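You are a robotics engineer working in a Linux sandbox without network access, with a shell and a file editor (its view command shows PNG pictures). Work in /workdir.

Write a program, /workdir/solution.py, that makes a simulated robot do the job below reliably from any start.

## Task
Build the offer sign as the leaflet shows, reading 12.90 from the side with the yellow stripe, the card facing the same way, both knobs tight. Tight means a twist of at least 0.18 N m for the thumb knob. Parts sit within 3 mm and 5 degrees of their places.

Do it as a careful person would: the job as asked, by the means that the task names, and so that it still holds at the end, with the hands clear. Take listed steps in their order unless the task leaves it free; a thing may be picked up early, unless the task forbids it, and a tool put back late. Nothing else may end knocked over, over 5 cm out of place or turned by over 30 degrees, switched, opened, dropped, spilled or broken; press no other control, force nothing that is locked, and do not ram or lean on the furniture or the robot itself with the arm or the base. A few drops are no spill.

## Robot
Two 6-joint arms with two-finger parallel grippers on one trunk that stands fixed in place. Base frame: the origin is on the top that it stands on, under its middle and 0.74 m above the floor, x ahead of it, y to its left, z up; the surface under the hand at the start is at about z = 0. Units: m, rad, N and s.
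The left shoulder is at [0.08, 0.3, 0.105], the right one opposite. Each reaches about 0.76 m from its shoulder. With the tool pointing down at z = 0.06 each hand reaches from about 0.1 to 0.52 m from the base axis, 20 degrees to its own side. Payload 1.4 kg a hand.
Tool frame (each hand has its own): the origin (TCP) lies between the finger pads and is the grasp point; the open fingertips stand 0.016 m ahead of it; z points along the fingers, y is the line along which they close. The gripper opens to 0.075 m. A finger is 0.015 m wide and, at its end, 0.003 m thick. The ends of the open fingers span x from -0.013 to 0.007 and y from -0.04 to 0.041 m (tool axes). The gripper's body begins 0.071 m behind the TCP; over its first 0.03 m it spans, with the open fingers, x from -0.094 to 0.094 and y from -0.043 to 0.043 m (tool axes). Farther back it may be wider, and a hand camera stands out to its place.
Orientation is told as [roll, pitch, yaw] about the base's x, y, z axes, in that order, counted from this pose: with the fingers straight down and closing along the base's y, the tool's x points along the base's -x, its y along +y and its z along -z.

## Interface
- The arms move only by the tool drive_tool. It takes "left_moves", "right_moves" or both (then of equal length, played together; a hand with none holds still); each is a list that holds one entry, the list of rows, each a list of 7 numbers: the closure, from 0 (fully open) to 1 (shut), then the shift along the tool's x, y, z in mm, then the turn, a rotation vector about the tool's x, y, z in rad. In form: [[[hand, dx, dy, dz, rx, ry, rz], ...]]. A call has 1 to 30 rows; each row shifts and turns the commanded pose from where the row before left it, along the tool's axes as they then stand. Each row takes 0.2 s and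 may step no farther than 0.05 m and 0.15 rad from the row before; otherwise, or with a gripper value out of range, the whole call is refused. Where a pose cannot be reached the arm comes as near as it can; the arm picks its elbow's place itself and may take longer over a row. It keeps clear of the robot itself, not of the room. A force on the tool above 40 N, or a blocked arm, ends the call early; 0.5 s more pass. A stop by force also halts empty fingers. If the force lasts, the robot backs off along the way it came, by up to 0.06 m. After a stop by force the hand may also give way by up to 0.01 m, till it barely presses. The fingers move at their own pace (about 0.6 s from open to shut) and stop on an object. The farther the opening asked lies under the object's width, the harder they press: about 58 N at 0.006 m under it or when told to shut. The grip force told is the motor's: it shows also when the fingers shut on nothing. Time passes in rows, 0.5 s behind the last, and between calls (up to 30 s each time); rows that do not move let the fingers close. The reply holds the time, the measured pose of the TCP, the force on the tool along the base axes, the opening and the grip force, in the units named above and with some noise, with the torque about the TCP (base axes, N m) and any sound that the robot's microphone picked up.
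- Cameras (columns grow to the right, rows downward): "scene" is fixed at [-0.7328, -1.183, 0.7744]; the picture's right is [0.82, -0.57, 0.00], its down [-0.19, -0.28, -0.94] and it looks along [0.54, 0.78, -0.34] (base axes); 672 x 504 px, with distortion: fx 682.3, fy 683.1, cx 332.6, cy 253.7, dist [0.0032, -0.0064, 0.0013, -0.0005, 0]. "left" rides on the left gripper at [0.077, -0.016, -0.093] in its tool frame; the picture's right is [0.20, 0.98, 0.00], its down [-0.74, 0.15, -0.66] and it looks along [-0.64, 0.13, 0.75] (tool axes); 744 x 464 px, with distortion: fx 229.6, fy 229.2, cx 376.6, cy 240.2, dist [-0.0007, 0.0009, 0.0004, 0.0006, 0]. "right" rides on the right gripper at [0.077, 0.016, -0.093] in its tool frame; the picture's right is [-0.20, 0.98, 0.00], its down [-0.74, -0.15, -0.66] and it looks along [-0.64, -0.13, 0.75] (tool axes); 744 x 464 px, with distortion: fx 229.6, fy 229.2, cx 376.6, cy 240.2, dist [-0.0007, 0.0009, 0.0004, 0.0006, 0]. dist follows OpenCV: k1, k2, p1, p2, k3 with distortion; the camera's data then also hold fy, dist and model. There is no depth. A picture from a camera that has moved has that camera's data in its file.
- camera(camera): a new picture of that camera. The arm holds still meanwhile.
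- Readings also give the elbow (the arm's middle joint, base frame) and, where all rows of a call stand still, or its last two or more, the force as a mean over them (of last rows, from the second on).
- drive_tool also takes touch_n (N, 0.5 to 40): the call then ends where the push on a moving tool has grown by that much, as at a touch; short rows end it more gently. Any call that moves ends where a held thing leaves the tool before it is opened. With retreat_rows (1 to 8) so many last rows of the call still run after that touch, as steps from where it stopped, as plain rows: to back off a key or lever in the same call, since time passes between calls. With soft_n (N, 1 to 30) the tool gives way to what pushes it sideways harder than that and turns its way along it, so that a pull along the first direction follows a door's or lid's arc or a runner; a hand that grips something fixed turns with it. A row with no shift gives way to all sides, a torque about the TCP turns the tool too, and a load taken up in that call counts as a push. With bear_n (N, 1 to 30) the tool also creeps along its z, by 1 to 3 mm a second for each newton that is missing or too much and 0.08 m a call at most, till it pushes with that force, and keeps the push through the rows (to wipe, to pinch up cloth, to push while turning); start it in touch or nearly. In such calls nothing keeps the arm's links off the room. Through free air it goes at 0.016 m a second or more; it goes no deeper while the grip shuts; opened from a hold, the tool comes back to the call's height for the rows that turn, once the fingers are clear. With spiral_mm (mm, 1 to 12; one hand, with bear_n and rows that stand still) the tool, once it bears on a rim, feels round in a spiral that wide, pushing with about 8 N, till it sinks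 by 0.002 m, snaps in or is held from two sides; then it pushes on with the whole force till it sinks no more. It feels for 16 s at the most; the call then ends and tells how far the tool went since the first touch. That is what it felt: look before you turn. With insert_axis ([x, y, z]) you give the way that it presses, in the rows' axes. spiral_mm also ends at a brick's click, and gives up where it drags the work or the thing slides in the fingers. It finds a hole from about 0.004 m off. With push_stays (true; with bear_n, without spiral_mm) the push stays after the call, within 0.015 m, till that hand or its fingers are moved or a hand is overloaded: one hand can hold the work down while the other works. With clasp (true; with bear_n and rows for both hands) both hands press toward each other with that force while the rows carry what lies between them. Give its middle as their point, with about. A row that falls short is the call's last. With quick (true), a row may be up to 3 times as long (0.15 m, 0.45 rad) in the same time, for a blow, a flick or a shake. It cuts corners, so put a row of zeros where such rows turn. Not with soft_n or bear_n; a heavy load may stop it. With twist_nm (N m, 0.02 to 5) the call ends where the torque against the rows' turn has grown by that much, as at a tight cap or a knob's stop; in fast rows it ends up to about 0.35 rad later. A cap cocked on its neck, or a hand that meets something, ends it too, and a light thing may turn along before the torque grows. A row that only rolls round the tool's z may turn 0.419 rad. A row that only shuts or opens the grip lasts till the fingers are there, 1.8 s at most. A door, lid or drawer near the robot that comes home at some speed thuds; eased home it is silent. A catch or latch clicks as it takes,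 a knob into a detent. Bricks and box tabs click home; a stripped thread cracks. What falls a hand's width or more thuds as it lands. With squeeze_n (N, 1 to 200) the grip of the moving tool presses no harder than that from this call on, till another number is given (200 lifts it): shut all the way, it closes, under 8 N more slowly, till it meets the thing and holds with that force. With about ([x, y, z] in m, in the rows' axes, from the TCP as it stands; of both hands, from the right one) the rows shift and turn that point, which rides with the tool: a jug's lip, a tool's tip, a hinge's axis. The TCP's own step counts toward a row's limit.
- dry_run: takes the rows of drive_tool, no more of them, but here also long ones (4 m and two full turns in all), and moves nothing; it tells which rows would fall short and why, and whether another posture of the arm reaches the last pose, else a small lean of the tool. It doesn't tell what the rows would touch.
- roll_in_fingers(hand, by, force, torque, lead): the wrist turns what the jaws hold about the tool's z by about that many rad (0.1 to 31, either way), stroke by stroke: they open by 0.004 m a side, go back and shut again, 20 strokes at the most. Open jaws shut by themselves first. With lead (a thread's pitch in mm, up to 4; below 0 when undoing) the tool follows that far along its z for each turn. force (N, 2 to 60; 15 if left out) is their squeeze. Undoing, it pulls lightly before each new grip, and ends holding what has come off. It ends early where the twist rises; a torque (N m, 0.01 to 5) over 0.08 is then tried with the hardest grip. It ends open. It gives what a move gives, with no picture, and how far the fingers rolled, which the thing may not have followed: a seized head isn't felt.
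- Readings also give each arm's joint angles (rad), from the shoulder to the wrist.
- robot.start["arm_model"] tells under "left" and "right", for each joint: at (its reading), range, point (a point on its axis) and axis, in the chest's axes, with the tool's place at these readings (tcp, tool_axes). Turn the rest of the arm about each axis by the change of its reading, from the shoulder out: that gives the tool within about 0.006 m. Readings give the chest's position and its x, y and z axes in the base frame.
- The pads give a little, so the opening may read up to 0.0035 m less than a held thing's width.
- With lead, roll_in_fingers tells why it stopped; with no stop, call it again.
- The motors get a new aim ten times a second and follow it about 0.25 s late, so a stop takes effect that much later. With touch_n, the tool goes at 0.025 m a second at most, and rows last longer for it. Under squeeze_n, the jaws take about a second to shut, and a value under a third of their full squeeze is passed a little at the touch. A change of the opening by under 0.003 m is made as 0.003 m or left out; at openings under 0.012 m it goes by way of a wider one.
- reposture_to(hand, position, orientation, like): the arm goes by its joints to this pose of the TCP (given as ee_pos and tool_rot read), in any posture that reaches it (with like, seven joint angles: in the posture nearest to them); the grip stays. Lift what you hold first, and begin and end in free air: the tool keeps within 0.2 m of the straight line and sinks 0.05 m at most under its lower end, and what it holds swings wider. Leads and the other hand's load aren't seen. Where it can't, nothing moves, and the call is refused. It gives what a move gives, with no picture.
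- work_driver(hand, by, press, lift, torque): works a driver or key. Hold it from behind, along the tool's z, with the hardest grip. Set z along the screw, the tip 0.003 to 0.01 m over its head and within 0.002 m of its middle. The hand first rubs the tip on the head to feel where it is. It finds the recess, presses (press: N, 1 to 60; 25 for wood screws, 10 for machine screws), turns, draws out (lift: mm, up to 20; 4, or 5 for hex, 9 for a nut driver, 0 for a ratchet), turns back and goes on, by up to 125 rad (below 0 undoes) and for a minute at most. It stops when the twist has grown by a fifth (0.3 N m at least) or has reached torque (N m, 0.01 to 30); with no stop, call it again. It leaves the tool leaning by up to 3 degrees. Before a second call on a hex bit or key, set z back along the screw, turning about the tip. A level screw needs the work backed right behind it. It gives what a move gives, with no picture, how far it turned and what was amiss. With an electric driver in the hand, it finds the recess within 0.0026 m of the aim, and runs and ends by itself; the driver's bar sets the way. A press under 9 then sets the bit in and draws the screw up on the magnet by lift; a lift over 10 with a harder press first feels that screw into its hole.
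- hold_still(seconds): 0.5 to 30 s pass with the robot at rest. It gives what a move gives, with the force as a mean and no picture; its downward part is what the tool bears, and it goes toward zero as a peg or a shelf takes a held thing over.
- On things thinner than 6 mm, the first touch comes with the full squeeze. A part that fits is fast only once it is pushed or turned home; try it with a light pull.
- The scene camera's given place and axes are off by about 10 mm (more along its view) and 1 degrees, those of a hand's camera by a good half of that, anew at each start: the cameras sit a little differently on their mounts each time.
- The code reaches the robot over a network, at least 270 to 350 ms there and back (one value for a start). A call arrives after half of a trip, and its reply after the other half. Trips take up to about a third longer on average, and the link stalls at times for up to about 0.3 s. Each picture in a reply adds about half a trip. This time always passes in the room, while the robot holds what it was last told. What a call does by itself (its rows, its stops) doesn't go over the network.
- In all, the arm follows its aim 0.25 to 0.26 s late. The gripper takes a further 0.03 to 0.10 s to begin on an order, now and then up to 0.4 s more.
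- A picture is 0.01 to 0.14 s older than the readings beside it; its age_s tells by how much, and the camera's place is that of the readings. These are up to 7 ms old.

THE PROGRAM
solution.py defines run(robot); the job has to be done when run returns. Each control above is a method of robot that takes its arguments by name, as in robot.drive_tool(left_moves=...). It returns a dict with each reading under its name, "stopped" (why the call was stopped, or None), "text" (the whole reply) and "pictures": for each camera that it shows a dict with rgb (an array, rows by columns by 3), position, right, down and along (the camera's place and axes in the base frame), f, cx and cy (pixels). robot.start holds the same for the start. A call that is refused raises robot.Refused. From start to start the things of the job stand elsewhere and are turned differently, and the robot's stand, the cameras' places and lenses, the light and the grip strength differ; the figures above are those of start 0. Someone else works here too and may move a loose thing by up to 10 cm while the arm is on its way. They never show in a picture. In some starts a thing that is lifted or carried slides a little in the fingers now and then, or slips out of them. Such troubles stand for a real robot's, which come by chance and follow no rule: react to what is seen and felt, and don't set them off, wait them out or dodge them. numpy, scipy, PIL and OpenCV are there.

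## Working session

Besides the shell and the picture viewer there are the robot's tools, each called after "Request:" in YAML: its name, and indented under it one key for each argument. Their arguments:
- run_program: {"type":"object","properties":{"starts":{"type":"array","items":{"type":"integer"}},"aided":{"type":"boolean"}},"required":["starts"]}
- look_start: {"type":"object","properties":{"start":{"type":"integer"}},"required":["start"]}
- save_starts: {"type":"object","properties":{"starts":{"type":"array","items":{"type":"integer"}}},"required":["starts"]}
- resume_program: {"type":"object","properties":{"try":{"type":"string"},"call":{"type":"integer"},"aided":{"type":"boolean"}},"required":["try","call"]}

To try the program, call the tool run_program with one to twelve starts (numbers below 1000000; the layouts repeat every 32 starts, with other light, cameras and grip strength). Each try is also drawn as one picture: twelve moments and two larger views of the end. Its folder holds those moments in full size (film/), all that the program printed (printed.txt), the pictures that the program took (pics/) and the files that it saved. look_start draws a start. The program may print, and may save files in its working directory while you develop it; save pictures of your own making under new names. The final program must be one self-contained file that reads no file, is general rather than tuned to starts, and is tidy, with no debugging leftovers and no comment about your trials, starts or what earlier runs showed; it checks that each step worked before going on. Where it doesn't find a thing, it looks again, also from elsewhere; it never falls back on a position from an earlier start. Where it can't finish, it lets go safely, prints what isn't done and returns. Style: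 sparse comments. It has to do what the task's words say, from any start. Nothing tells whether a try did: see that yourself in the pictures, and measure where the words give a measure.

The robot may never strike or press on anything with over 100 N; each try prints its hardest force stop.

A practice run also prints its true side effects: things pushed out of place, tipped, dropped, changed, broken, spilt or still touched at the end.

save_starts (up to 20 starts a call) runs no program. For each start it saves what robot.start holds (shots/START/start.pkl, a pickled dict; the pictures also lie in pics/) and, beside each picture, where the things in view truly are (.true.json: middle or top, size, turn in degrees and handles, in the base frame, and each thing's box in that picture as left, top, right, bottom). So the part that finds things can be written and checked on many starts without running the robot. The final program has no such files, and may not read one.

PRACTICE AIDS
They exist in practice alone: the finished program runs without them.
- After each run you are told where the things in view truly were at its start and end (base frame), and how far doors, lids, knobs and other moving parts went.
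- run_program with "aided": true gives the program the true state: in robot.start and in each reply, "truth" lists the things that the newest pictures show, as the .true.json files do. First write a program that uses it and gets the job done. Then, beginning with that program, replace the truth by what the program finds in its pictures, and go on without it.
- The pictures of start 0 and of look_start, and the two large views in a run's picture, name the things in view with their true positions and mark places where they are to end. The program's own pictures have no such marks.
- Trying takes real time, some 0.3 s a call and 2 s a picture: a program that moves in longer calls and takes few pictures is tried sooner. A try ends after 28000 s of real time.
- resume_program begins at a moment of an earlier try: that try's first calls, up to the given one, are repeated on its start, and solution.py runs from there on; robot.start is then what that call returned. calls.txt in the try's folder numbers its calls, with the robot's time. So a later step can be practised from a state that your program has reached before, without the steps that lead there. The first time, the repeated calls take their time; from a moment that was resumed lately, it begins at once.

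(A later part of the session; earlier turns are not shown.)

View /workdir/view/a.png

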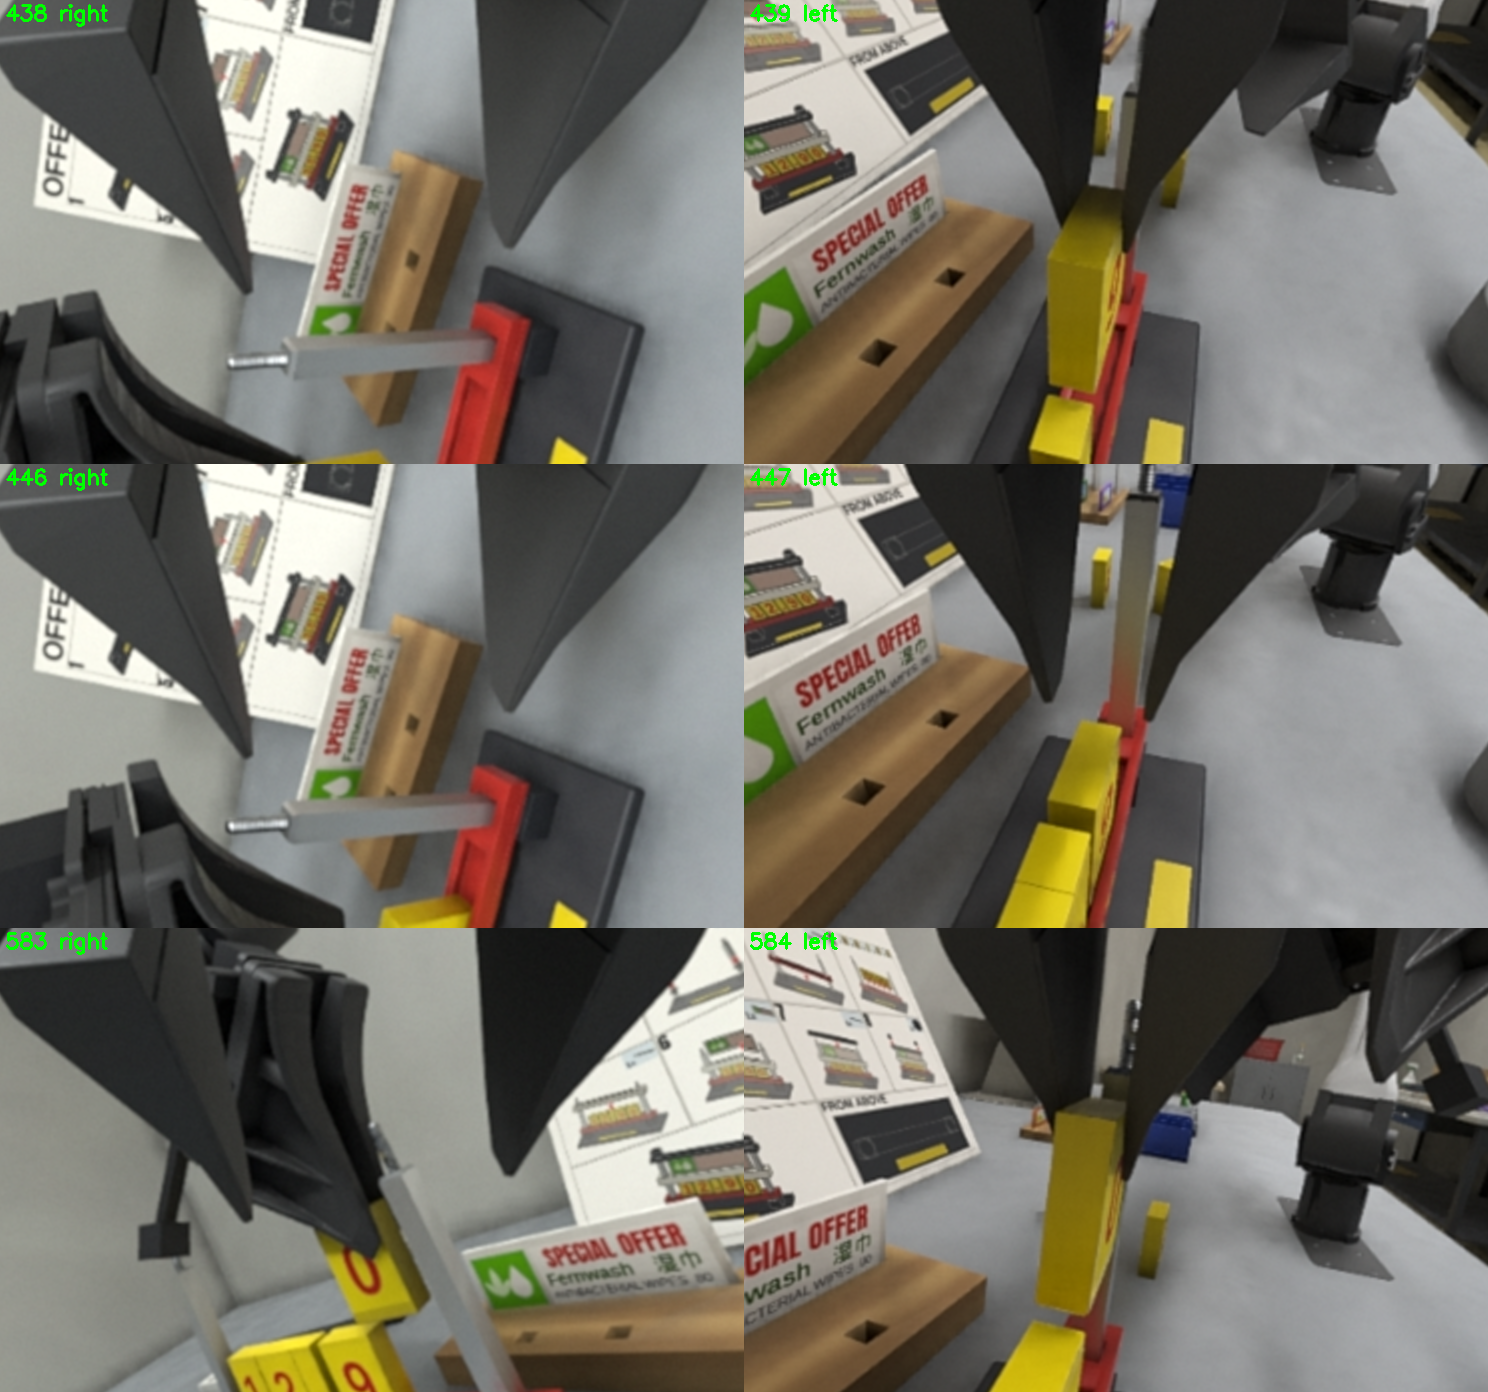

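```bash
cd /workdir; for s in 21 22 23 24 25 26; do echo "== $s"; grep "trouble\|found\|wiggled\|rake" runs/027_start$s/log.txt | cut -c1-170 | head -$([ $s = 22 ] && echo 8 || echo 45); done; python tools/errs.py 027 3.3 | cut -c1-200 | head -40
```

```text
== 21
 559  wiggled 0.0092 card bel [2.3, 1.3, 145.1] tilt [-15.5, -13.7] yaw -0.9 err [0.3, 0.3, 0.1] 0.1 t1 hand [3.3, -0.4, 20.6]
 560  wiggled 0.0074 card bel [1.3, -0.1, 143.4] tilt [-12.3, -6.8] yaw -0.2 err [0.3, -0.1, 0.4] -0.2 t1 hand [3.4, -0.0, 20.8]
 561  wiggled 0.0037 card bel [0.3, -0.3, 139.6] tilt [-5.1, -0.5] yaw 0.1 err [0.3, 0.7, 0.6] 0.1 t1 hand [3.6, -0.8, 21.1]
 561 trouble: the card does not go in None card bel [0.3, -0.3, 139.6] tilt [-5.1, -0.5] yaw 0.1 err [0.3, 0.7, 0.6] 0.1 t1 hand [3.6, -0.8, 21.1]
 598  wiggled 0.0094 card bel [1.9, 2.5, 145.2] tilt [-10.3, -12.2] yaw -0.0 err [0.9, -0.5, 0.2] -0.0 t2 hand [3.7, 0.2, 20.4]
 599  wiggled 0.0094 card bel [1.0, 2.6, 145.3] tilt [-10.4, -13.8] yaw 0.3 err [1.0, -0.4, 0.3] -0.7 t2 hand [3.8, 0.2, 20.4]
 600  wiggled 0.005 card bel [0.5, -0.2, 140.8] tilt [-4.7, 4.7] yaw -0.1 err [0.5, -0.2, 0.8] -0.1 t1 hand [3.8, -0.1, 21.1]
 600 trouble: the card does not go in None card bel [0.5, -0.2, 140.8] tilt [-4.7, 4.7] yaw -0.1 err [0.5, -0.2, 0.8] -0.1 t1 hand [3.8, -0.1, 21.1]
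 731  wiggled 0.0016 knob bel [-101.3, 2.8, 190.6] tilt [0.4, -9.3] yaw -59.2 err [-1.3, -0.2, 0.6] -11.2 t1 hand [-1.8, -1.0, 15.1]
== 22
 387  wiggled 0.0072 tile 2 bel [-31.7, -3.1, 80.0] tilt [-1.4, 5.7] yaw -0.1 err [-0.7, 0.9, 1.0] -0.1 t0 hand [-13.9, -0.5, 22.1]
 388  wiggled 0.0046 tile 2 bel [-31.3, 1.4, 77.5] tilt [13.7, -5.2] yaw 0.4 err [0.7, 1.4, 0.5] 0.4 t1 hand [-12.5, -1.0, 21.6]
 389  wiggled 0.0049 tile 2 bel [-27.6, -1.2, 77.8] tilt [-12.8, -7.7] yaw 0.0 err [-0.6, -0.2, 0.8] 0.0 t1 hand [-13.8, 0.6, 21.9]
 389 trouble: the tile 2 does not go in None tile 2 bel [-27.6, -1.2, 77.8] tilt [-12.8, -7.7] yaw 0.0 err [-0.6, -0.2, 0.8] 0.0 t1 hand [-13.8, 0.6, 21.9]
 586  wiggled 0.0034 tile 0 bel [72.9, 3.3, 86.2] tilt [-30.9, -9.4] yaw -0.2 err [1.9, 1.3, -0.8] -1.2 t3 hand [15.5, -1.3, 11.3]
 587  wiggled 0.0025 tile 0 bel [73.1, 3.3, 85.3] tilt [-26.6, -6.1] yaw -0.4 err [1.1, 1.3, -0.7] -1.4 t3 hand [14.9, -1.4, 11.9]
 592  wiggled 0.0071 tile 0 bel [70.9, 4.8, 89.9] tilt [-50.0, -7.9] yaw -0.5 err [0.9, 1.8, -1.1] -0.5 t2 hand [14.5, -1.9, 11.8]
 593  wiggled 0.0085 tile 0 bel [71.1, 4.3, 91.3] tilt [-42.6, -15.3] yaw -0.4 err [1.1, 1.3, -0.7] -1.4 t2 hand [14.9, -1.4, 11.9]
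== 23
 200 trouble: the tile rail is not where it was None tile rail bel [-382.3, 9.9, 7.1] tilt [0.6, 0.3] yaw -175.0
 217 found None tile rail bel [-428.4, -47.6, 7.1] tilt [-0.0, -0.0] yaw 5.0 err [-0.4, -0.6, 0.1] -0.0 t0
 816  wiggled 0.0009 top rail bel [0.1, -0.7, 183.9] tilt [1.1, -13.0] yaw -0.0 err [0.1, 1.3, 0.9] -0.0 t1 hand [0.9, -1.3, 18.5]
 852 trouble: the knob is not where it was None knob bel [-100.2, -0.3, 189.3] tilt [1.8, -0.6] yaw 30.0 err [-0.2, -0.3, -0.7] 32.0 t0
 852 trouble: the knob is not where it was None knob bel [-100.2, -0.3, 189.3] tilt [1.8, -0.6] yaw 30.0 err [-0.2, -0.3, -0.7] 32.0 t0
 876 found None knob bel [-100.7, 0.1, 189.2] tilt [-1.7, -2.3] yaw 0.1 err [-0.7, 0.1, -0.8] 2.1 t0
1127  wiggled 0.0056 knob bel [96.5, 0.0, 194.6] tilt [20.3, -0.5] yaw -119.4 err [0.5, -2.0, 0.6] -8.4 t0 hand [-1.3, -1.4, 12.2]
1128  wiggled 0.006 knob bel [97.6, 0.5, 195.0] tilt [18.1, -1.7] yaw -120.0 err [1.6, -1.5, 1.0] -9.0 t0 hand [-2.0, -0.9, 13.2]
1129  wiggled 0.0059 knob bel [97.7, 0.5, 194.9] tilt [13.7, -2.2] yaw -120.1 err [0.7, -1.5, 0.9] -9.1 t0 hand [-1.4, -1.0, 12.5]
1129 trouble: the knob does not go in None knob bel [97.7, 0.5, 194.9] tilt [13.7, -2.2] yaw -120.1 err [0.7, -1.5, 0.9] -9.1 t0 hand [-1.4, -1.0, 12.5]
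1154 trouble: the knob is not where it was None knob bel [99.9, 1.0, 189.8] tilt [-0.3, 3.0] yaw -120.0 err [-0.1, 1.0, -0.2] -9.0 t0
1154 trouble: the knob is not where it was None knob bel [99.9, 1.0, 189.8] tilt [-0.3, 3.0] yaw -120.0 err [-0.1, 1.0, -0.2] -9.0 t0
1180 found None knob bel [100.4, 1.1, 189.2] tilt [1.8, -2.1] yaw -0.0 err [0.4, 1.1, -0.8] 21.0 t0
== 24
 186  wiggled 0.0033 post bel [101.5, -1.9, 102.3] tilt [3.5, -7.4] yaw -90.4 err [3.5, -0.9, 2.3] -0.4 t2 hand [4.8, 1.2, 13.2]
 187  wiggled 0.0029 post bel [100.8, 0.2, 101.9] tilt [-7.1, -2.8] yaw -89.6 err [2.8, 0.2, 2.9] 0.4 t1 hand [4.6, 0.1, 14.1]
 199 trouble: the tile rail is not where it was None tile rail bel [-208.3, 114.0, 6.9] tilt [2.0, 0.3] yaw 174.4
 216 found None tile rail bel [-205.9, 175.3, 7.0] tilt [-0.3, 0.0] yaw 175.1 err [-0.9, 1.3, -0.0] 0.1 t0
 482  wiggled -0.0003 tile 0 bel [66.8, -0.5, 82.4] tilt [6.9, -3.1] yaw 0.3 err [0.8, -0.5, 0.4] -0.7 t1 hand [16.5, 0.4, 12.1]
 534  wiggled 0.0007 card rail bel [-0.0, -0.0, 140.7] tilt [-1.5, -5.1] yaw -0.0 err [-0.0, -0.0, 0.7] -0.0 t0 hand [65.6, 0.3, -23.8]
 613  wiggled 0.0025 top rail bel [-0.8, 0.7, 185.5] tilt [2.5, 10.6] yaw -0.1 err [0.2, 0.7, -0.5] -0.1 t0 hand [9.3, -0.4, 9.3]
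 854  wiggled 0.0013 knob bel [98.1, 1.5, 190.3] tilt [-6.8, -3.7] yaw 30.2 err [-0.9, 1.5, 0.3] -16.8 t1 hand [-0.8, 0.8, 13.6]
== 25
 196  wiggled 0.001 post bel [99.8, -0.5, 100.0] tilt [-2.4, -2.3] yaw -89.8 err [-2.2, -0.5, 1.0] 0.2 t2 hand [3.7, 0.3, 14.2]
 397  wiggled 0.0022 tile 9 bel [24.1, -2.6, 85.1] tilt [-2.7, -5.0] yaw 0.4 err [0.1, -0.6, 0.1] 0.4 t1 hand [-9.5, -0.4, 30.9]
 954  wiggled 0.0045 knob bel [101.8, 1.3, 193.5] tilt [-12.2, -12.0] yaw 150.2 err [-0.2, 0.3, -0.5] -15.8 t4 hand [-0.8, -0.2, 15.1]
 955  wiggled 0.0012 knob bel [100.6, 0.8, 190.2] tilt [-5.2, -3.0] yaw 150.8 err [-0.4, 0.8, 0.2] -15.2 t1 hand [-0.5, -0.7, 15.7]
 959 trouble: the knob is not where it was None knob bel [99.4, 0.2, 190.5] tilt [0.7, 1.6] yaw 150.0 err [-0.6, 0.2, 0.5] -16.0 t0
 959 trouble: the knob is not where it was None knob bel [99.4, 0.2, 190.5] tilt [0.7, 1.6] yaw 150.0 err [-0.6, 0.2, 0.5] -16.0 t0
 978 found None knob bel [100.8, 0.0, 189.0] tilt [7.6, -8.9] yaw -0.0 err [0.8, 0.0, -1.0] 14.0 t0
== 26
 381  wiggled 0.0016 tile 2 bel [-32.1, -0.2, 84.6] tilt [2.3, 1.4] yaw -0.0 err [-1.1, 2.8, 0.6] -0.0 t0 hand [-1.9, -2.8, 28.4]
 383  wiggled 0.0075 tile 2 bel [-30.5, 0.5, 80.5] tilt [-11.6, -3.7] yaw 0.2 err [-1.5, 3.5, 1.5] 0.2 t0 hand [-2.0, -3.5, 29.3]
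 384  wiggled 0.004 tile 2 bel [-28.4, -0.2, 77.0] tilt [-3.2, -12.4] yaw -0.3 err [-1.4, 0.8, 1.0] 0.7 t1 hand [-2.0, -0.7, 28.8]
 385  wiggled 0.0014 tile 2 bel [-31.1, 1.1, 74.4] tilt [-4.7, -8.4] yaw 0.1 err [-2.1, 2.1, 1.4] 0.1 t0 hand [-2.6, -2.0, 29.3]
 426  wiggled 0.0021 tile 9 bel [23.2, -0.7, 75.1] tilt [0.5, -3.1] yaw 0.2 err [0.2, 0.3, 1.1] -0.8 t1 hand [-12.8, -0.2, 28.2]
 651  wiggled 0.0016 top rail bel [-0.3, -1.1, 169.6] tilt [-0.5, 1.9] yaw -0.0 err [0.7, 0.9, 0.6] -0.0 t1 hand [-93.6, -1.5, 52.0]
## runs/027_start21/log.txt
## runs/027_start22/log.txt
## runs/027_start23/log.txt
 798 lifted 1.0 top rail bel [-353.8, 256.3, 34.2] err [-0.8, 0.3, 4.2] 0.4 t1 hand [0.6, -0.1, 16.1]
## runs/027_start24/log.txt
 180 both [0.6901 0.6308] post bel [101.8, -1.0, 149.2] err [2.8, 0.0, 3.2] 0.0 t1 hand [4.7, 0.1, 14.4]
 183 both [0.8228 0.6923] post bel [99.9, 0.1, 128.3] err [2.9, 0.1, 3.3] -0.2 t2 hand [5.0, 0.3, 14.3]
 228 lifted 0.8481 tile rail bel [-206.6, 174.2, 24.8] err [-1.6, 2.2, -2.2] -0.2 t2 hand [60.9, -1.7, -31.2]
## runs/027_start25/log.txt
 358 lifted 1.0 tile 9 bel [407.7, 58.3, 49.6] err [2.7, 2.3, -0.4] 0.0 t0 hand [-8.3, 2.0, 32.0]
 594 lifted 0.8456 card bel [-30.5, 149.9, 69.0] err [-3.5, -0.1, -1.0] 1.1 t0 hand [1.8, -0.3, 19.6]
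## runs/027_start26/log.txt
```

```bash
cd /workdir; cat > /tmp/e.py <<'E'
import sys;sys.path.insert(0,'/workdir/tools')
from ed import *
rep('b_','''        balls += [(x, r, z, r) for x in np.linspace(back, front, count)]
''','''        balls += [(x, r, z, r) for x in np.linspace(back, front, count)]
    balls += [(finger_back(z) + 0.0015, 0.0015, z, 0.0015) for z in np.arange(0.006, -0.036, -0.004)]
    balls += [(0.0055, 0.0015, z, 0.0015) for z in np.arange(-0.002, -0.025, -0.006)]
''')
rep('j2','''doubts = self.doubts(tile, poses)[:, k] - 1.5 * poses[:, 2, 2]''','''doubts = self.doubts(tile, poses)[:, k] * (0.88 + 0.12 * poses[:, 2, 2]) - 1.5 * poses[:, 2, 2]''')
rep('n_','0.0045 * np.sign(x)','0.006 * np.sign(x)')
rep('r_','errors[:, 0] /= 2','errors[:, 0] *= 0.7')
sub('m_','''            for radius in (0.002, 0.0035, 0.005, None):''','''    def back_out''','''            self.work_in(arm, T)

''')
rep('m_','''    def lower(self, arm, seat):''','''    def work_in(self, arm, T):
        """Wiggle the held thing down to T, in wider circles while it does not sink."""
        lowest, misses = self.above(arm, T), 0
        while self.above(arm, T) > 0.003:
            if misses == len(WIGGLES):
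                raise Trouble(f"the {arm.held.name} does not go in")
            self.wiggle(arm, T, WIGGLES[misses])
            note(" wiggled", self.above(arm, T), arm.held)
            misses += 1
            if self.above(arm, T) < lowest - 0.0015:
                lowest, misses = self.above(arm, T), 0

    def lower(self, arm, seat):''')
rep('m_','''PADS = frame(TIP)
''','''PADS = frame(TIP)
WIGGLES = 0.002, 0.0035, 0.005
''')
E
python /tmp/e.py; export OMP_NUM_THREADS=1; cat dev/addlay.py; python dev/addlay.py; time python dev/plans.py 1 4 7 15 17 21 22 23 24 25 26 30 2>&1 | cut -c1-420
```

```text
from off import *
import json,re
L=json.load(open('/workdir/data/layouts.json'))
for f in sorted(glob.glob('/workdir/runs/*_start*/s0.pkl')):
    s=int(re.search(r'start(\d+)',f)[1])%32
    if str(s) in L: continue
    try: j=restore(f)
    except Exception as e: print(f,e);continue
    L[str(s)]=[{k:(list(map(float,v)) if k=='centre' else v) for k,v in t.items() if k in('name','centre','yaw')} for t in j.truth];print('added',s,len(L[str(s)]))
json.dump(L,open('/workdir/data/layouts.json','w'));print(sorted(map(int,L)))
added 21 21
added 22 22
added 23 23
added 24 21
added 25 21
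added 26 19
[0, 1, 2, 3, 4, 5, 6, 7, 8, 9, 10, 11, 12, 13, 14, 15, 16, 17, 18, 19, 20, 21, 22, 23, 24, 25, 26, 30]
1 21s P:l0.5 w12 t-37 (4,-2) | P:r0.3 w12 t-37 (0,-2) | TR:l2.3 w24 t-37 (-76,0) d35 | .:r0.1 w17 t-14 (0,-2) | 2:r1.5 w35 t0 (0,-2) > l0.7 w14 t-7 (-4,6) | 9:r0.5 w14 t-7 (4,13) | 1:r1.1 w14 t-37 (-10,13) | 0:r2.0 w14 t-30 (-4,-2) > r1.0 w14 t0 (4,12) | CR:l0.7 w24 t-30 (-22,-3) d15 | C:r0.3 w4 t-37 (0,4) | TOP:l0.9 w24 t-45 (0,1) | K:l0.3 w28 t37 (0,-1) | K:l0.5 w28 t-37 (0,-1)
  early top rail RAKE l c0.7 p55 len110 push0
  early top rail RAKE l c0.6 p27 len110 push0
  early top rail RAKE l c2.8 p22 len49 push2
4 15s P:l0.2 w12 t-37 (0,-2) | P:l0.3 w12 t-22 (0,14) | TR:l2.1 w24 t-37 (-76,0) d35 | .:l0.1 w17 t-14 (0,-2) | 2:l4.3 w14 t14 (13,7) > l1.7 w14 t-14 (-4,13) | 9:l0.6 w14 t-7 (4,13) | 1:l1.0 w14 t-37 (-10,13) | 0:l1.0 w14 t0 (13,6) | CR:l1.3 w24 t-29 (0,-2) d15 | C:l0.1 w4 t-37 (0,4) | TOP:l1.2 w24 t-22 (-88,0) | K:l0.3 w28 t-22 (0,-4) | K:l0.5 w28 t-29 (0,-1)
  early top rail RAKE l c-0.2 p22 len109 push0
7 16s P:l0.2 w12 t-37 (0,-2) | P:l0.2 w12 t-22 (0,14) | TR:l2.1 w24 t-37 (77,0) d35 | .:l0.4 w14 t-22 (-4,7) > l0.1 w17 t-14 (0,-2) | 2:l3.4 w14 t-22 (-4,-2) > l1.7 w14 t-14 (-4,13) | 9:l1.5 w14 t7 (13,6) | 1:l1.1 w14 t-37 (-10,13) | 0:l2.0 w37 t0 (0,-2) > l1.0 w14 t0 (13,6) | CR:l1.3 w24 t-30 (0,-3) d15 | C:l0.1 w4 t-37 (0,4) | TOP:l1.1 w24 t-22 (-88,0) | K:l0.4 w28 t-22 (0,-3) | K:l0.3 w28 t-30 (0,-2)
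30 17s P:r0.3 w12 t-37 (0,-2) | P:r0.5 w12 t-37 (0,-2) | TR:r2.5 w24 t22 (-44,0) d20 | .:r0.5 w17 t-37 (0,-2) | 2:l1.5 w14 t-45 (-4,-2) > r0.6 w14 t-7 (-4,6) | 9:r6.1 w36 t-59 (0,13) > r1.3 w14 t7 (13,13) | 1:r2.2 w14 t0 (0,-2) > r1.1 w14 t0 (-10,6) | 0:r1.1 w14 t-37 (13,6) | CR:r1.0 w24 t-37 (-88,-2) | C:r0.6 w4 t-30 (0,-10) | TOP:l1.6 w24 t-45 (32,1) | K:r0.2 w28 t-22 (0,-3) | K:r0.6 w28 t-22 (0,-3)
15 16s P:l0.3 w12 t-30 (0,31) | P:l0.3 w12 t-37 (0,-2) | TR:l1.8 w24 t-37 (-76,0) d35 | .:l0.4 w14 t22 (-4,-12) > l0.1 w17 t-14 (0,-2) | 2:l0.8 w14 t-7 (-4,6) | 9:r3.6 w14 t-22 (4,-2) > l1.8 w14 t-14 (13,13) | 1:r2.3 w31 t0 (0,-2) > l1.1 w14 t0 (-10,6) | 0:l1.1 w14 t-37 (13,6) | CR:l0.7 w24 t-37 (87,-2) | C:l0.2 w4 t-37 (0,4) | TOP:l0.9 w24 t-45 (10,1) | K:l0.3 w28 t-30 (0,-2) | K:l0.1 w28 t-22 (0,-4)
17 14s P:r0.3 w12 t-37 (0,-2) | P:r0.3 w12 t-30 (0,31) | TR:l2.5 w24 t-30 (-22,0) d60 | .:r0.6 w17 t-14 (0,7) | 2:r3.0 w35 t0 (0,6) > l1.4 w14 t-14 (-13,13) | 9:r1.6 w14 t7 (13,6) | 1:r1.0 w14 t-37 (-10,13) | 0:r1.0 w14 t0 (13,6) | CR:l1.2 w24 t-29 (22,-5) d15 | C:r0.2 w4 t-37 (0,4) | TOP:l1.1 w24 t-45 (0,1) | K:l0.3 w28 t-29 (0,-4) | K:r0.5 w28 t-29 (0,-1)
21 36s P:l0.3 w12 t-30 (4,31) | P:l0.3 w12 t-37 (4,-2) | TR:l1.8 w24 t-37 (77,0) d35 | .:l0.7 w17 t0 (0,-12) | 2:l1.2 w14 t-14 (-4,-2) > l0.6 w14 t-7 (-4,6) | 9:r3.6 w14 t-45 (-4,-2) > l1.8 w14 t-14 (13,13) | 1:l1.3 w14 t0 (-10,6) | 0:l1.8 w14 t-30 (4,13) | CR:l0.7 w24 t-37 (87,-2) | C:l0.2 w4 t-37 (0,4) | TOP:l1.0 w24 t-45 (10,1) | K:l1.6 w28 t22 (0,-4) > l0.2 w28 t-30 (0,-2) | K:l0.1 w28 t-22 (0,-4)
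  early knob l1.4 w28 t14 (0,-3)
22 38s P:l0.3 w12 t-30 (0,31) | P:l0.3 w12 t-37 (0,-2) | TR:l1.8 w24 t-37 (-76,0) d35 | .:r0.9 w17 t-45 (0,-2) | 2:l1.6 w35 t-29 (0,-2) > l0.6 w14 t-7 (-4,6) | 9:l1.8 w14 t-14 (13,13) | 1:r2.3 w31 t0 (0,-2) > l1.1 w14 t0 (-10,6) | 0:r1.7 w14 t-22 (4,-2) > l0.8 w14 t-37 (13,6) | CR:l0.7 w24 t-30 (87,-3) | C:l0.2 w4 t-37 (0,4) | TOP:l0.9 w24 t-45 (-11,1) | K:l0.2 w28 t-30 (0,-2) | K:l0.1 w28 t-22 (0,-3)
23 15s P:l0.2 w12 t-37 (0,-2) | P:l0.3 w12 t-37 (0,-2) | TR:l1.8 w24 t-37 (-76,0) d35 | .:r0.6 w17 t-30 (0,-2) | 2:r1.0 w14 t7 (4,-2) > l0.5 w14 t-7 (-4,13) | 9:r1.3 w14 t-14 (13,13) | 1:r1.3 w14 t-37 (-10,13) | 0:r2.4 w37 t-14 (0,7) > l0.9 w14 t-37 (13,6) | CR:l0.7 w24 t-37 (-88,-2) | C:l0.1 w4 t-37 (0,4) | TOP:l0.8 w24 t-45 (0,1) | K:r0.9 w28 t-45 (0,3) | K:l0.2 w28 t-22 (0,-4)
24 14s P:l0.3 w12 t-30 (0,31) | P:l0.3 w12 t-37 (0,-2) | TR:l1.9 w24 t-37 (-76,0) d35 | .:l0.2 w17 t-14 (0,-2) | 2:l1.2 w14 t-14 (-4,13) | 9:r3.6 w14 t-14 (4,7) > l1.8 w14 t-14 (13,13) | 1:r1.4 w14 t-37 (-10,13) | 0:l1.7 w37 t0 (0,6) > l0.8 w14 t-37 (13,6) | CR:l0.7 w24 t-37 (-88,-2) | C:l0.1 w4 t-37 (0,4) | TOP:l1.0 w24 t-45 (10,1) | K:l0.3 w28 t-29 (0,-1) | K:l0.1 w28 t-22 (0,-4)
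25 21s P:l0.2 w12 t-30 (0,31) | P:l0.2 w12 t-37 (0,-2) | TR:l2.0 w24 t-37 (77,0) d35 | .:l1.4 w17 t7 (0,-2) | 2:l1.0 w14 t0 (-13,6) | 9:r3.6 w36 t0 (0,-2) > l1.8 w14 t-14 (13,13) | 1:r2.3 w14 t0 (0,6) > l1.1 w14 t0 (-10,6) | 0:r1.7 w14 t-7 (-4,-2) > l0.8 w14 t-37 (13,6) | CR:l0.7 w24 t-30 (87,-3) | C:l0.1 w4 t-37 (0,4) | TOP:l4.7 w24 t-45 (54,1) > l0.7 w24 t-45 (-11,1) | K:l0.2 w28 t-37 (0,-1) | K:l0.5 w28 t-22 (0,-4
26 16s P:r0.3 w12 t-37 (0,-2) | P:r0.3 w12 t-30 (0,31) | TR:l2.5 w24 t-30 (-22,0) d60 | .:r0.1 w17 t-14 (0,-2) | 2:r3.4 w35 t14 (0,7) > l1.4 w14 t-14 (-13,13) | 9:r1.0 w14 t-7 (13,6) | 1:r2.0 w14 t0 (0,-2) > r1.0 w14 t-37 (-10,13) | 0:r1.0 w14 t0 (13,6) | CR:l0.8 w24 t-37 (99,-2) | C:r0.2 w4 t-37 (0,4) | TOP:l1.1 w24 t-45 (-77,1) | K:l0.4 w28 t37 (0,-1) | K:r0.2 w28 t-30 (0,-2)
real	4m6.573s
user	3m58.782s
sys	0m5.529s
```

```bash
cd /workdir; cat >> dev/off.py <<'E'
def looks(run):
    f=open(f'/workdir/runs/{run}/looks.pkl','rb');out={}
    while True:
        try: j=Upk(f).load()
        except EOFError: return out
        out[j.call]=j
def tightest(j,arm,tool,gap,skip,n=3):
    q=arm.solve(tool[None]);c,r=arm.balls(q,gap);out=[]
    for t in j.known():
        if t in skip: continue
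        g=gaps_to_boxes(c,r,t.boxes())[0];k=g.argmin()
        if g[k]<.02: out.append((round(g[k]*1000,1),t.name,r1(apply(inv(tool),c[0,k])),round(r[k]*1000,1)))
    return sorted(out)[:n]
E
cat > dev/t1.py <<'E'
from off import *
for run,call in(('027_start22',439),('027_start22',380),('027_start22',584),('027_start26',379),('027_start25',395),('027_start24',480)):
    L=looks(run);j=L[max(k for k in L if k<=call)];arm,t=j.focus;print(run,j.call,t.name,arm.name)
    for T in tile_seats(j.rails[0],t.name[-1])[0].poses()[1:]:
        tool=T@inv(t.T);print('  ',r1((inv(j.base.T)@tool)[:3,0],1),tightest(j,arm,tool,.013,[t]))
E
export OMP_NUM_THREADS=1; python dev/t1.py
```

```text
027_start22 437 tile 9 left
   [-1.0, -0.0, -0.2] [(np.float64(7.0), 'post', [-64.9, -18.8, -57.0], np.float64(12.2)), (np.float64(14.8), 'post', [88.0, -19.0, -106.0], np.float64(17.0))]
   [-1.0, -0.0, -0.2] [(np.float64(10.2), 'post', [88.0, -19.0, -106.0], np.float64(17.0)), (np.float64(10.9), 'post', [-64.9, -18.8, -57.0], np.float64(12.2)), (np.float64(18.4), 'tile .', [4.7, 8.8, 3.0], np.float64(2.3))]
   [-1.0, -0.0, -0.2] [(np.float64(4.2), 'post', [-85.0, -0.0, -79.0], np.float64(10.5)), (np.float64(9.0), 'post', [88.0, -19.0, -106.0], np.float64(17.0)), (np.float64(15.9), 'tile .', [4.1, 9.4, -4.0], np.float64(2.9))]
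027_start22 378 tile 2 left
   [-1.0, 0.0, -0.0] [(np.float64(15.5), 'tile .', [-19.2, 9.3, -4.0], np.float64(2.9))]
   [-1.0, 0.0, -0.0] [(np.float64(10.9), 'tile .', [-19.0, 7.9, -2.0], np.float64(1.5))]
   [-1.0, 0.0, -0.0] [(np.float64(5.1), 'tile .', [-22.2, 7.9, -6.0], np.float64(1.5)), (np.float64(16.9), 'post', [55.0, -12.4, -111.0], np.float64(7.0))]
027_start22 582 tile 0 left
   [-0.8, -0.0, -0.6] [(np.float64(7.3), 'post', [-64.9, -18.8, -57.0], np.float64(12.2)), (np.float64(13.7), 'tile 9', [3.4, 10.1, -12.0], np.float64(3.6)), (np.float64(17.1), 'post', [88.0, -19.0, -106.0], np.float64(17.0))]
   [-0.8, -0.0, -0.6] [(np.float64(7.7), 'tile 9', [5.5, 8.0, -8.0], np.float64(1.5)), (np.float64(10.5), 'post', [88.0, -19.0, -106.0], np.float64(17.0)), (np.float64(12.1), 'post', [-64.9, -18.8, -57.0], np.float64(12.2))]
   [-0.8, -0.0, -0.6] [(np.float64(2.2), 'tile 9', [5.5, 8.0, -14.0], np.float64(1.5)), (np.float64(11.2), 'post', [-64.9, -18.8, -57.0], np.float64(12.2)), (np.float64(11.2), 'post', [88.0, -19.0, -106.0], np.float64(17.0))]
027_start26 367 tile 2 left
   [-1.0, 0.0, -0.3] [(np.float64(18.1), 'post', [33.0, -8.6, -111.0], np.float64(7.0)), (np.float64(19.4), 'tile .', [-12.6, -8.0, 6.0], np.float64(1.5))]
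   [-1.0, 0.0, -0.3] [(np.float64(14.0), 'tile .', [-9.9, -8.3, 9.0], np.float64(1.8)), (np.float64(16.6), 'post', [44.0, -10.5, -111.0], np.float64(7.0))]
   [-1.0, 0.0, -0.3] [(np.float64(8.0), 'post', [44.0, -10.5, -111.0], np.float64(7.0)), (np.float64(10.0), 'tile .', [-15.8, -8.0, 2.0], np.float64(1.5))]
027_start25 389 tile 9 right
   [1.0, 0.0, -0.3] [(np.float64(19.6), 'post', [33.0, 8.6, -111.0], np.float64(7.0))]
   [1.0, 0.0, -0.3] [(np.float64(18.9), 'post', [44.0, 10.5, -111.0], np.float64(7.0))]
   [1.0, 0.0, -0.3] [(np.float64(9.6), 'post', [33.0, 8.6, -111.0], np.float64(7.0)), (np.float64(17.8), 'tile .', [-19.3, 9.4, -4.0], np.float64(2.9))]
027_start24 478 tile 0 left
   [-0.8, -0.0, -0.6] [(np.float64(7.1), 'post', [-45.0, -8.0, -34.0], np.float64(1.5)), (np.float64(17.3), 'post', [88.0, -19.0, -106.0], np.float64(17.0)), (np.float64(17.5), 'tile 9', [5.5, 8.0, -14.0], np.float64(1.5))]
   [-0.8, -0.0, -0.6] [(np.float64(10.7), 'post', [88.0, -19.0, -106.0], np.float64(17.0)), (np.float64(11.7), 'tile 9', [5.5, 8.0, -8.0], np.float64(1.5)), (np.float64(12.1), 'post', [-64.9, -18.8, -57.0], np.float64(12.2))]
   [-0.8, -0.0, -0.6] [(np.float64(6.4), 'tile 9', [5.5, 8.0, -20.0], np.float64(1.5)), (np.float64(9.8), 'tile 1', [88.0, -19.0, -106.0], np.float64(17.0)), (np.float64(11.2), 'post', [-64.9, -18.8, -57.0], np.float64(12.2))]
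```

```bash
cd /workdir; cat > dev/t2.py <<'E'
from off import *
def overlay(run,call,k=3,point=(-.05,0,-.06),size=230):
    L=looks(run);c=max(x for x in L if x<call);j=L[c];arm,t=j.focus;names=pic_names(run);n=names[c+1]
    o=j.other(arm);way=o.way.copy();p=load_pic(j,run,n);o.way=p.way=way
    j.take_in(p);cs,r=arm.balls(arm.q[None],arm.gap);cs=apply(inv(p.pose()),cs[0])
    u0=p.pixels(apply(inv(p.pose()),apply(arm.tool(),point)));M=np.array([[k,0,size*k/2-k*u0[0]],[0,k,size*k/2-k*u0[1]]])
    im=cv2.warpAffine(np.ascontiguousarray(p.rgb[...,::-1]),M,(size*k,size*k),flags=cv2.INTER_CUBIC);im=(255*(im/255.)**.6).astype(np.uint8)
    mask=np.zeros(im.shape[:2],np.uint8)
    for ci,ri in zip(cs[:-LIMB_BALLS],r):
        d=RNG.normal(size=(200,3));u=p.pixels(ci+ri*unit(d))@M[:,:2].T+M[:,2];cv2.fillConvexPoly(mask,cv2.convexHull(u.astype(np.int32)),1)
    cv2.drawContours(im,cv2.findContours(mask,cv2.RETR_LIST,cv2.CHAIN_APPROX_NONE)[0],-1,(0,255,0),1)
    return im[::-1,::-1].copy()
if __name__=='__main__':
    sheet([overlay(*a) for a in(('027_start22',439),('027_start22',380),('027_start22',584),('027_start25',395))],2)
E
export OMP_NUM_THREADS=1; python dev/t2.py
```

```text
(no output)
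```

View /workdir/view/a.png

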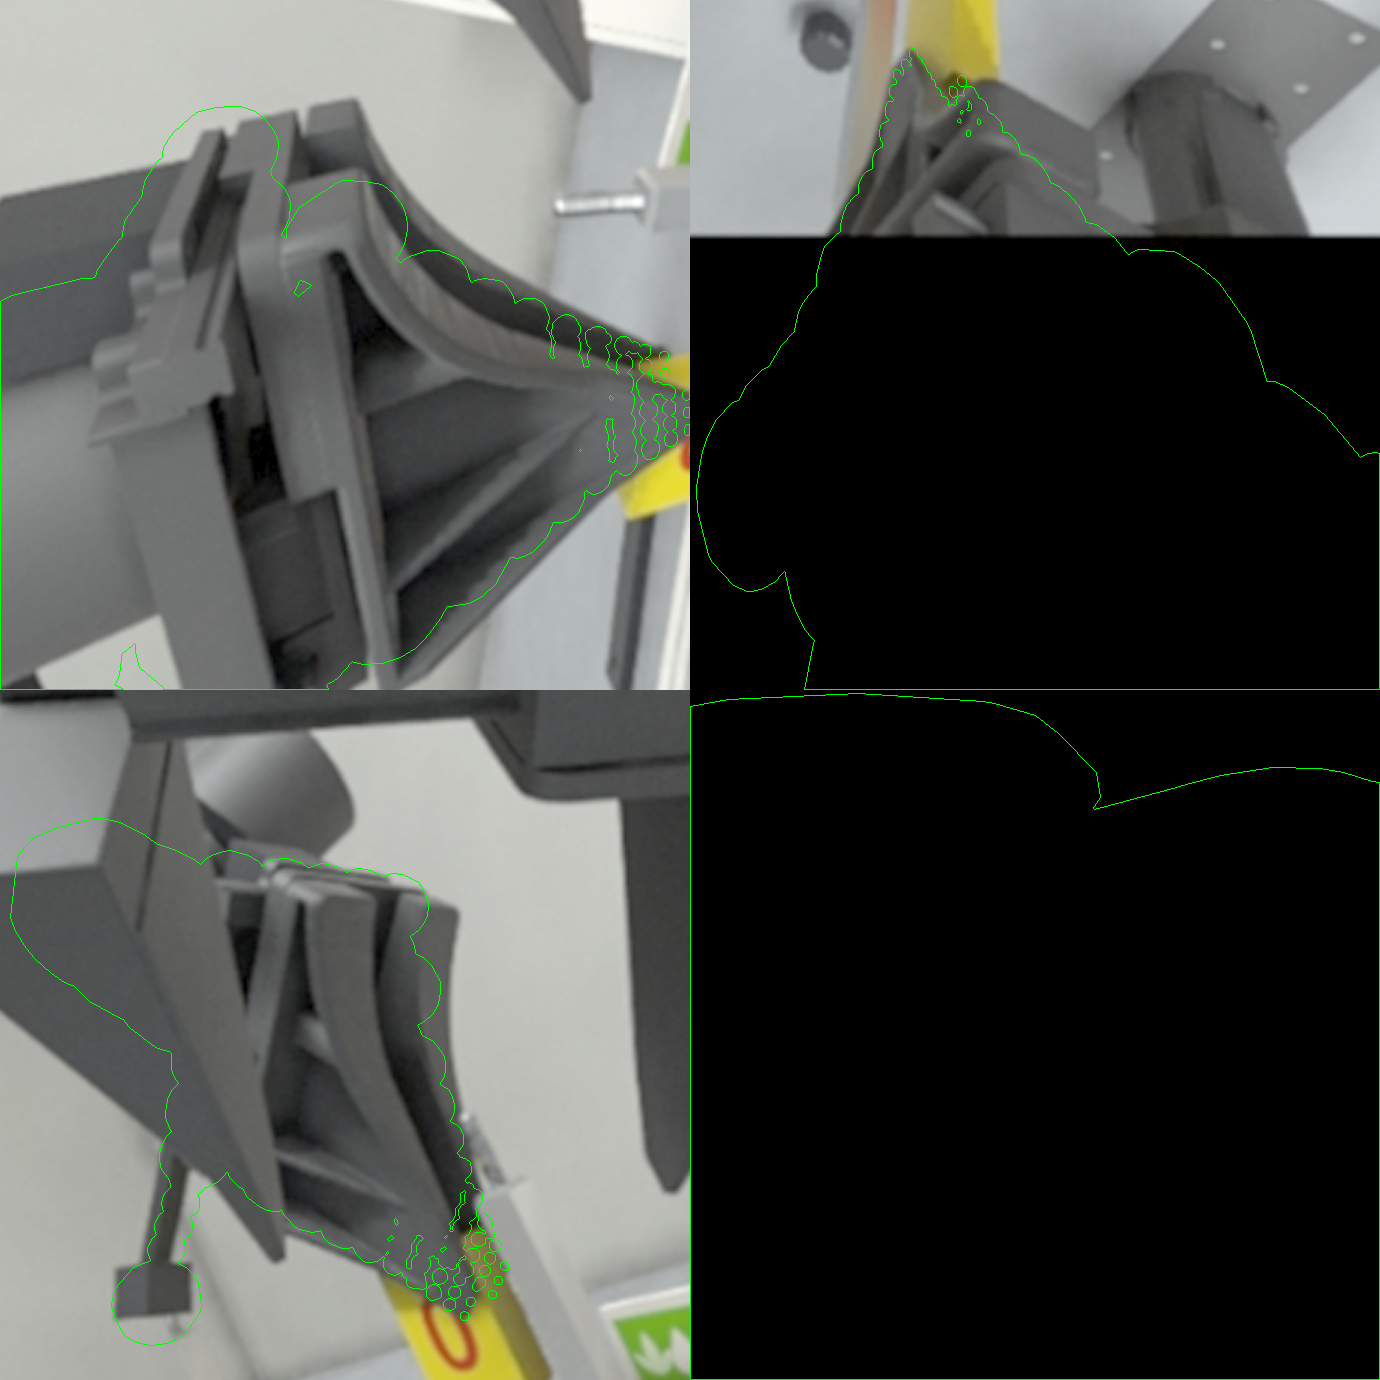

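```bash
cd /workdir; cat > dev/t3.py <<'E'
from off import *
def overlay(run,call,k=5,point=(-.07,0,-.055),size=140):
    L=looks(run);c=max(x for x in L if x<call);j=L[c];arm,t=j.focus;names=pic_names(run);n=names[c+1]
    o=j.other(arm);way=o.way.copy();p=load_pic(j,run,n);o.way=p.way=way
    j.take_in(p);G=inv(p.pose())@arm.tool()
    u0=p.pixels(apply(G,point));M=np.array([[k,0,size*k/2-k*u0[0]],[0,k,size*k/2-k*u0[1]]])
    im=cv2.warpAffine(np.ascontiguousarray(p.rgb[...,::-1]),M,(size*k,size*k),flags=cv2.INTER_CUBIC);im=(255*(im/255.)**.6).astype(np.uint8)
    prof=np.array(eval(sys.argv[1]),float)
    for s in(-1,1):
        for col,ys in(((0,255,0),prof[:,2]),((0,0,255),prof[:,3])):
            P=np.c_[prof[:,0],s*(ys+arm.gap*500+.5),prof[:,1]]*MM;u=p.pixels(apply(G,P))@M[:,:2].T+M[:,2]
            cv2.polylines(im,[u.astype(np.int32)],False,col,1,cv2.LINE_AA)
    return im[::-1,::-1].copy()
sheet([overlay(*a) for a in(('027_start22',439),('027_start22',584),('027_start22',436),('027_start22',572))],2)
E
export OMP_NUM_THREADS=1; python dev/t3.py "[(-7,14,0,2.3),(-30,-14,1,8),(-54,-41,2.4,16),(-70,-51,2.4,17),(-90,-56,2.4,17),(-90,-66,2.4,17)]"
```

```text
(no output)
```

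View /workdir/view/a.png

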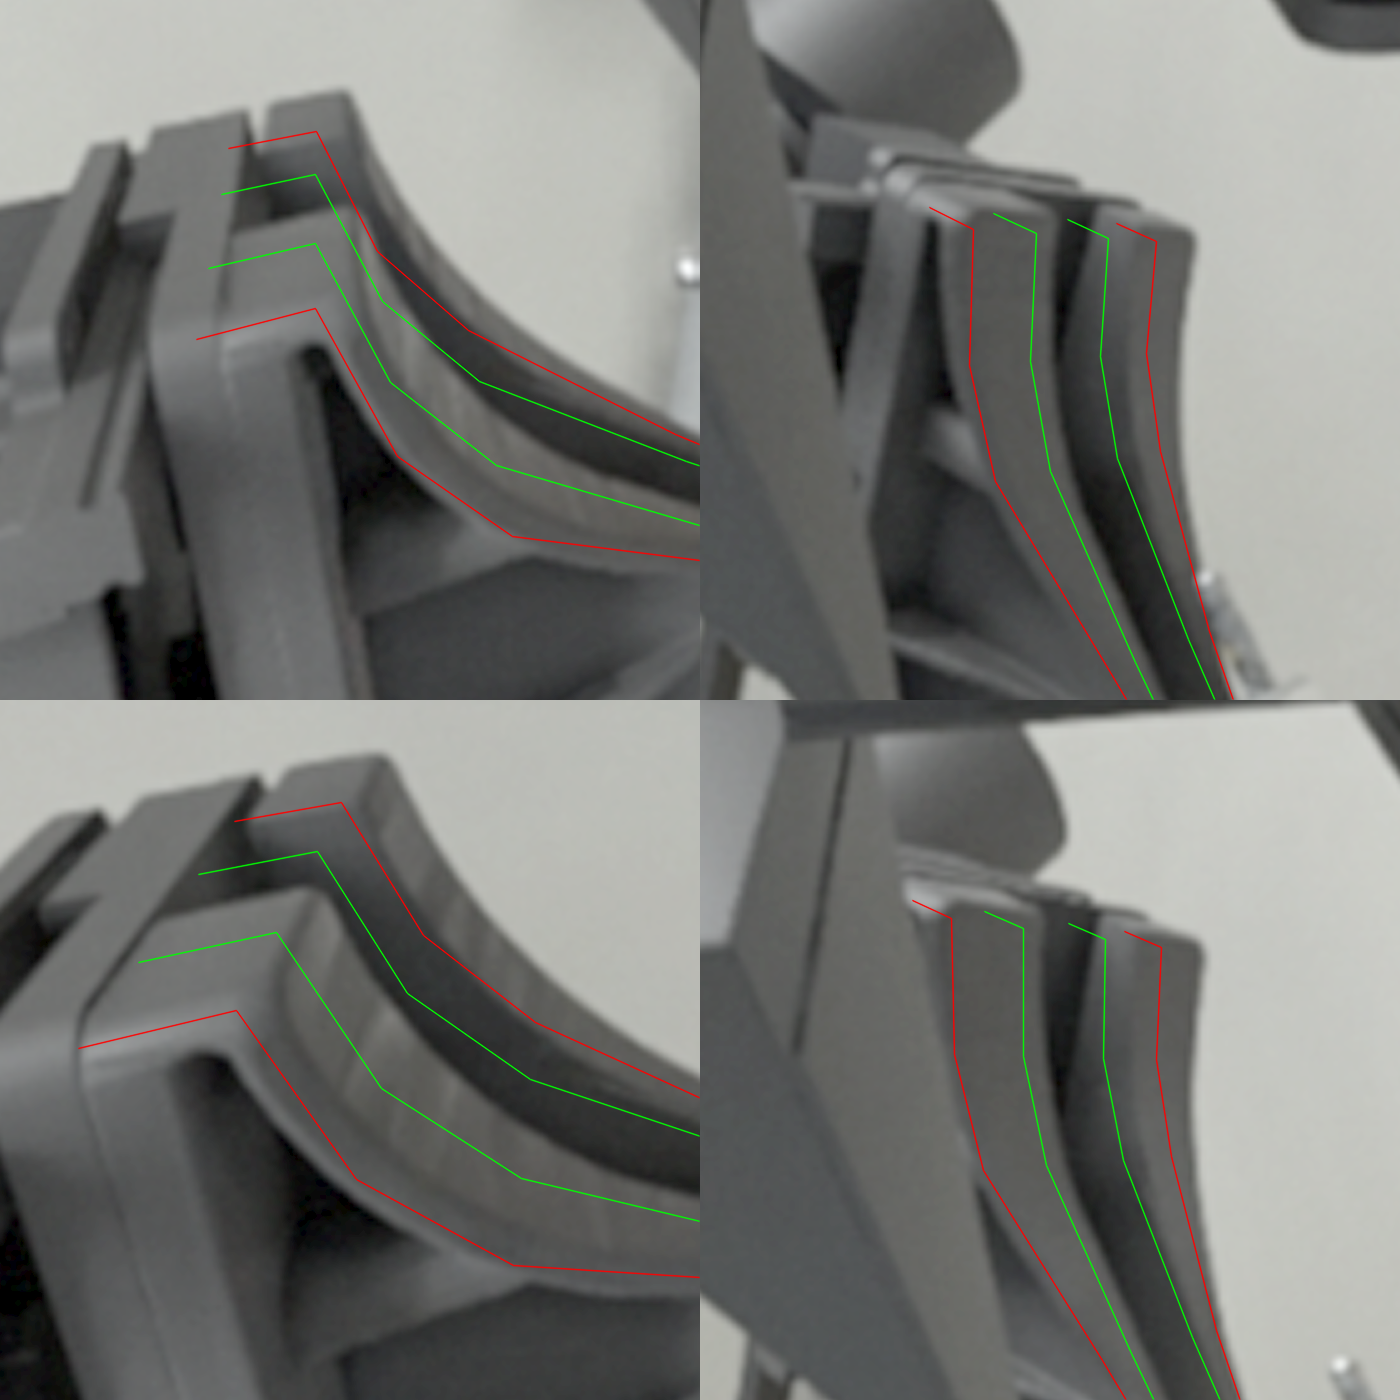

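```bash
cd /workdir; export OMP_NUM_THREADS=1; python dev/t3.py "[(-7,14,0,2.3),(-30,-14,1,8),(-45,-29,2.4,15),(-56,-39,2.4,20),(-72,-48,2.4,23),(-91,-53,2.4,24),(-91,-65,2.4,24)]"
```

```text
(no output)
```

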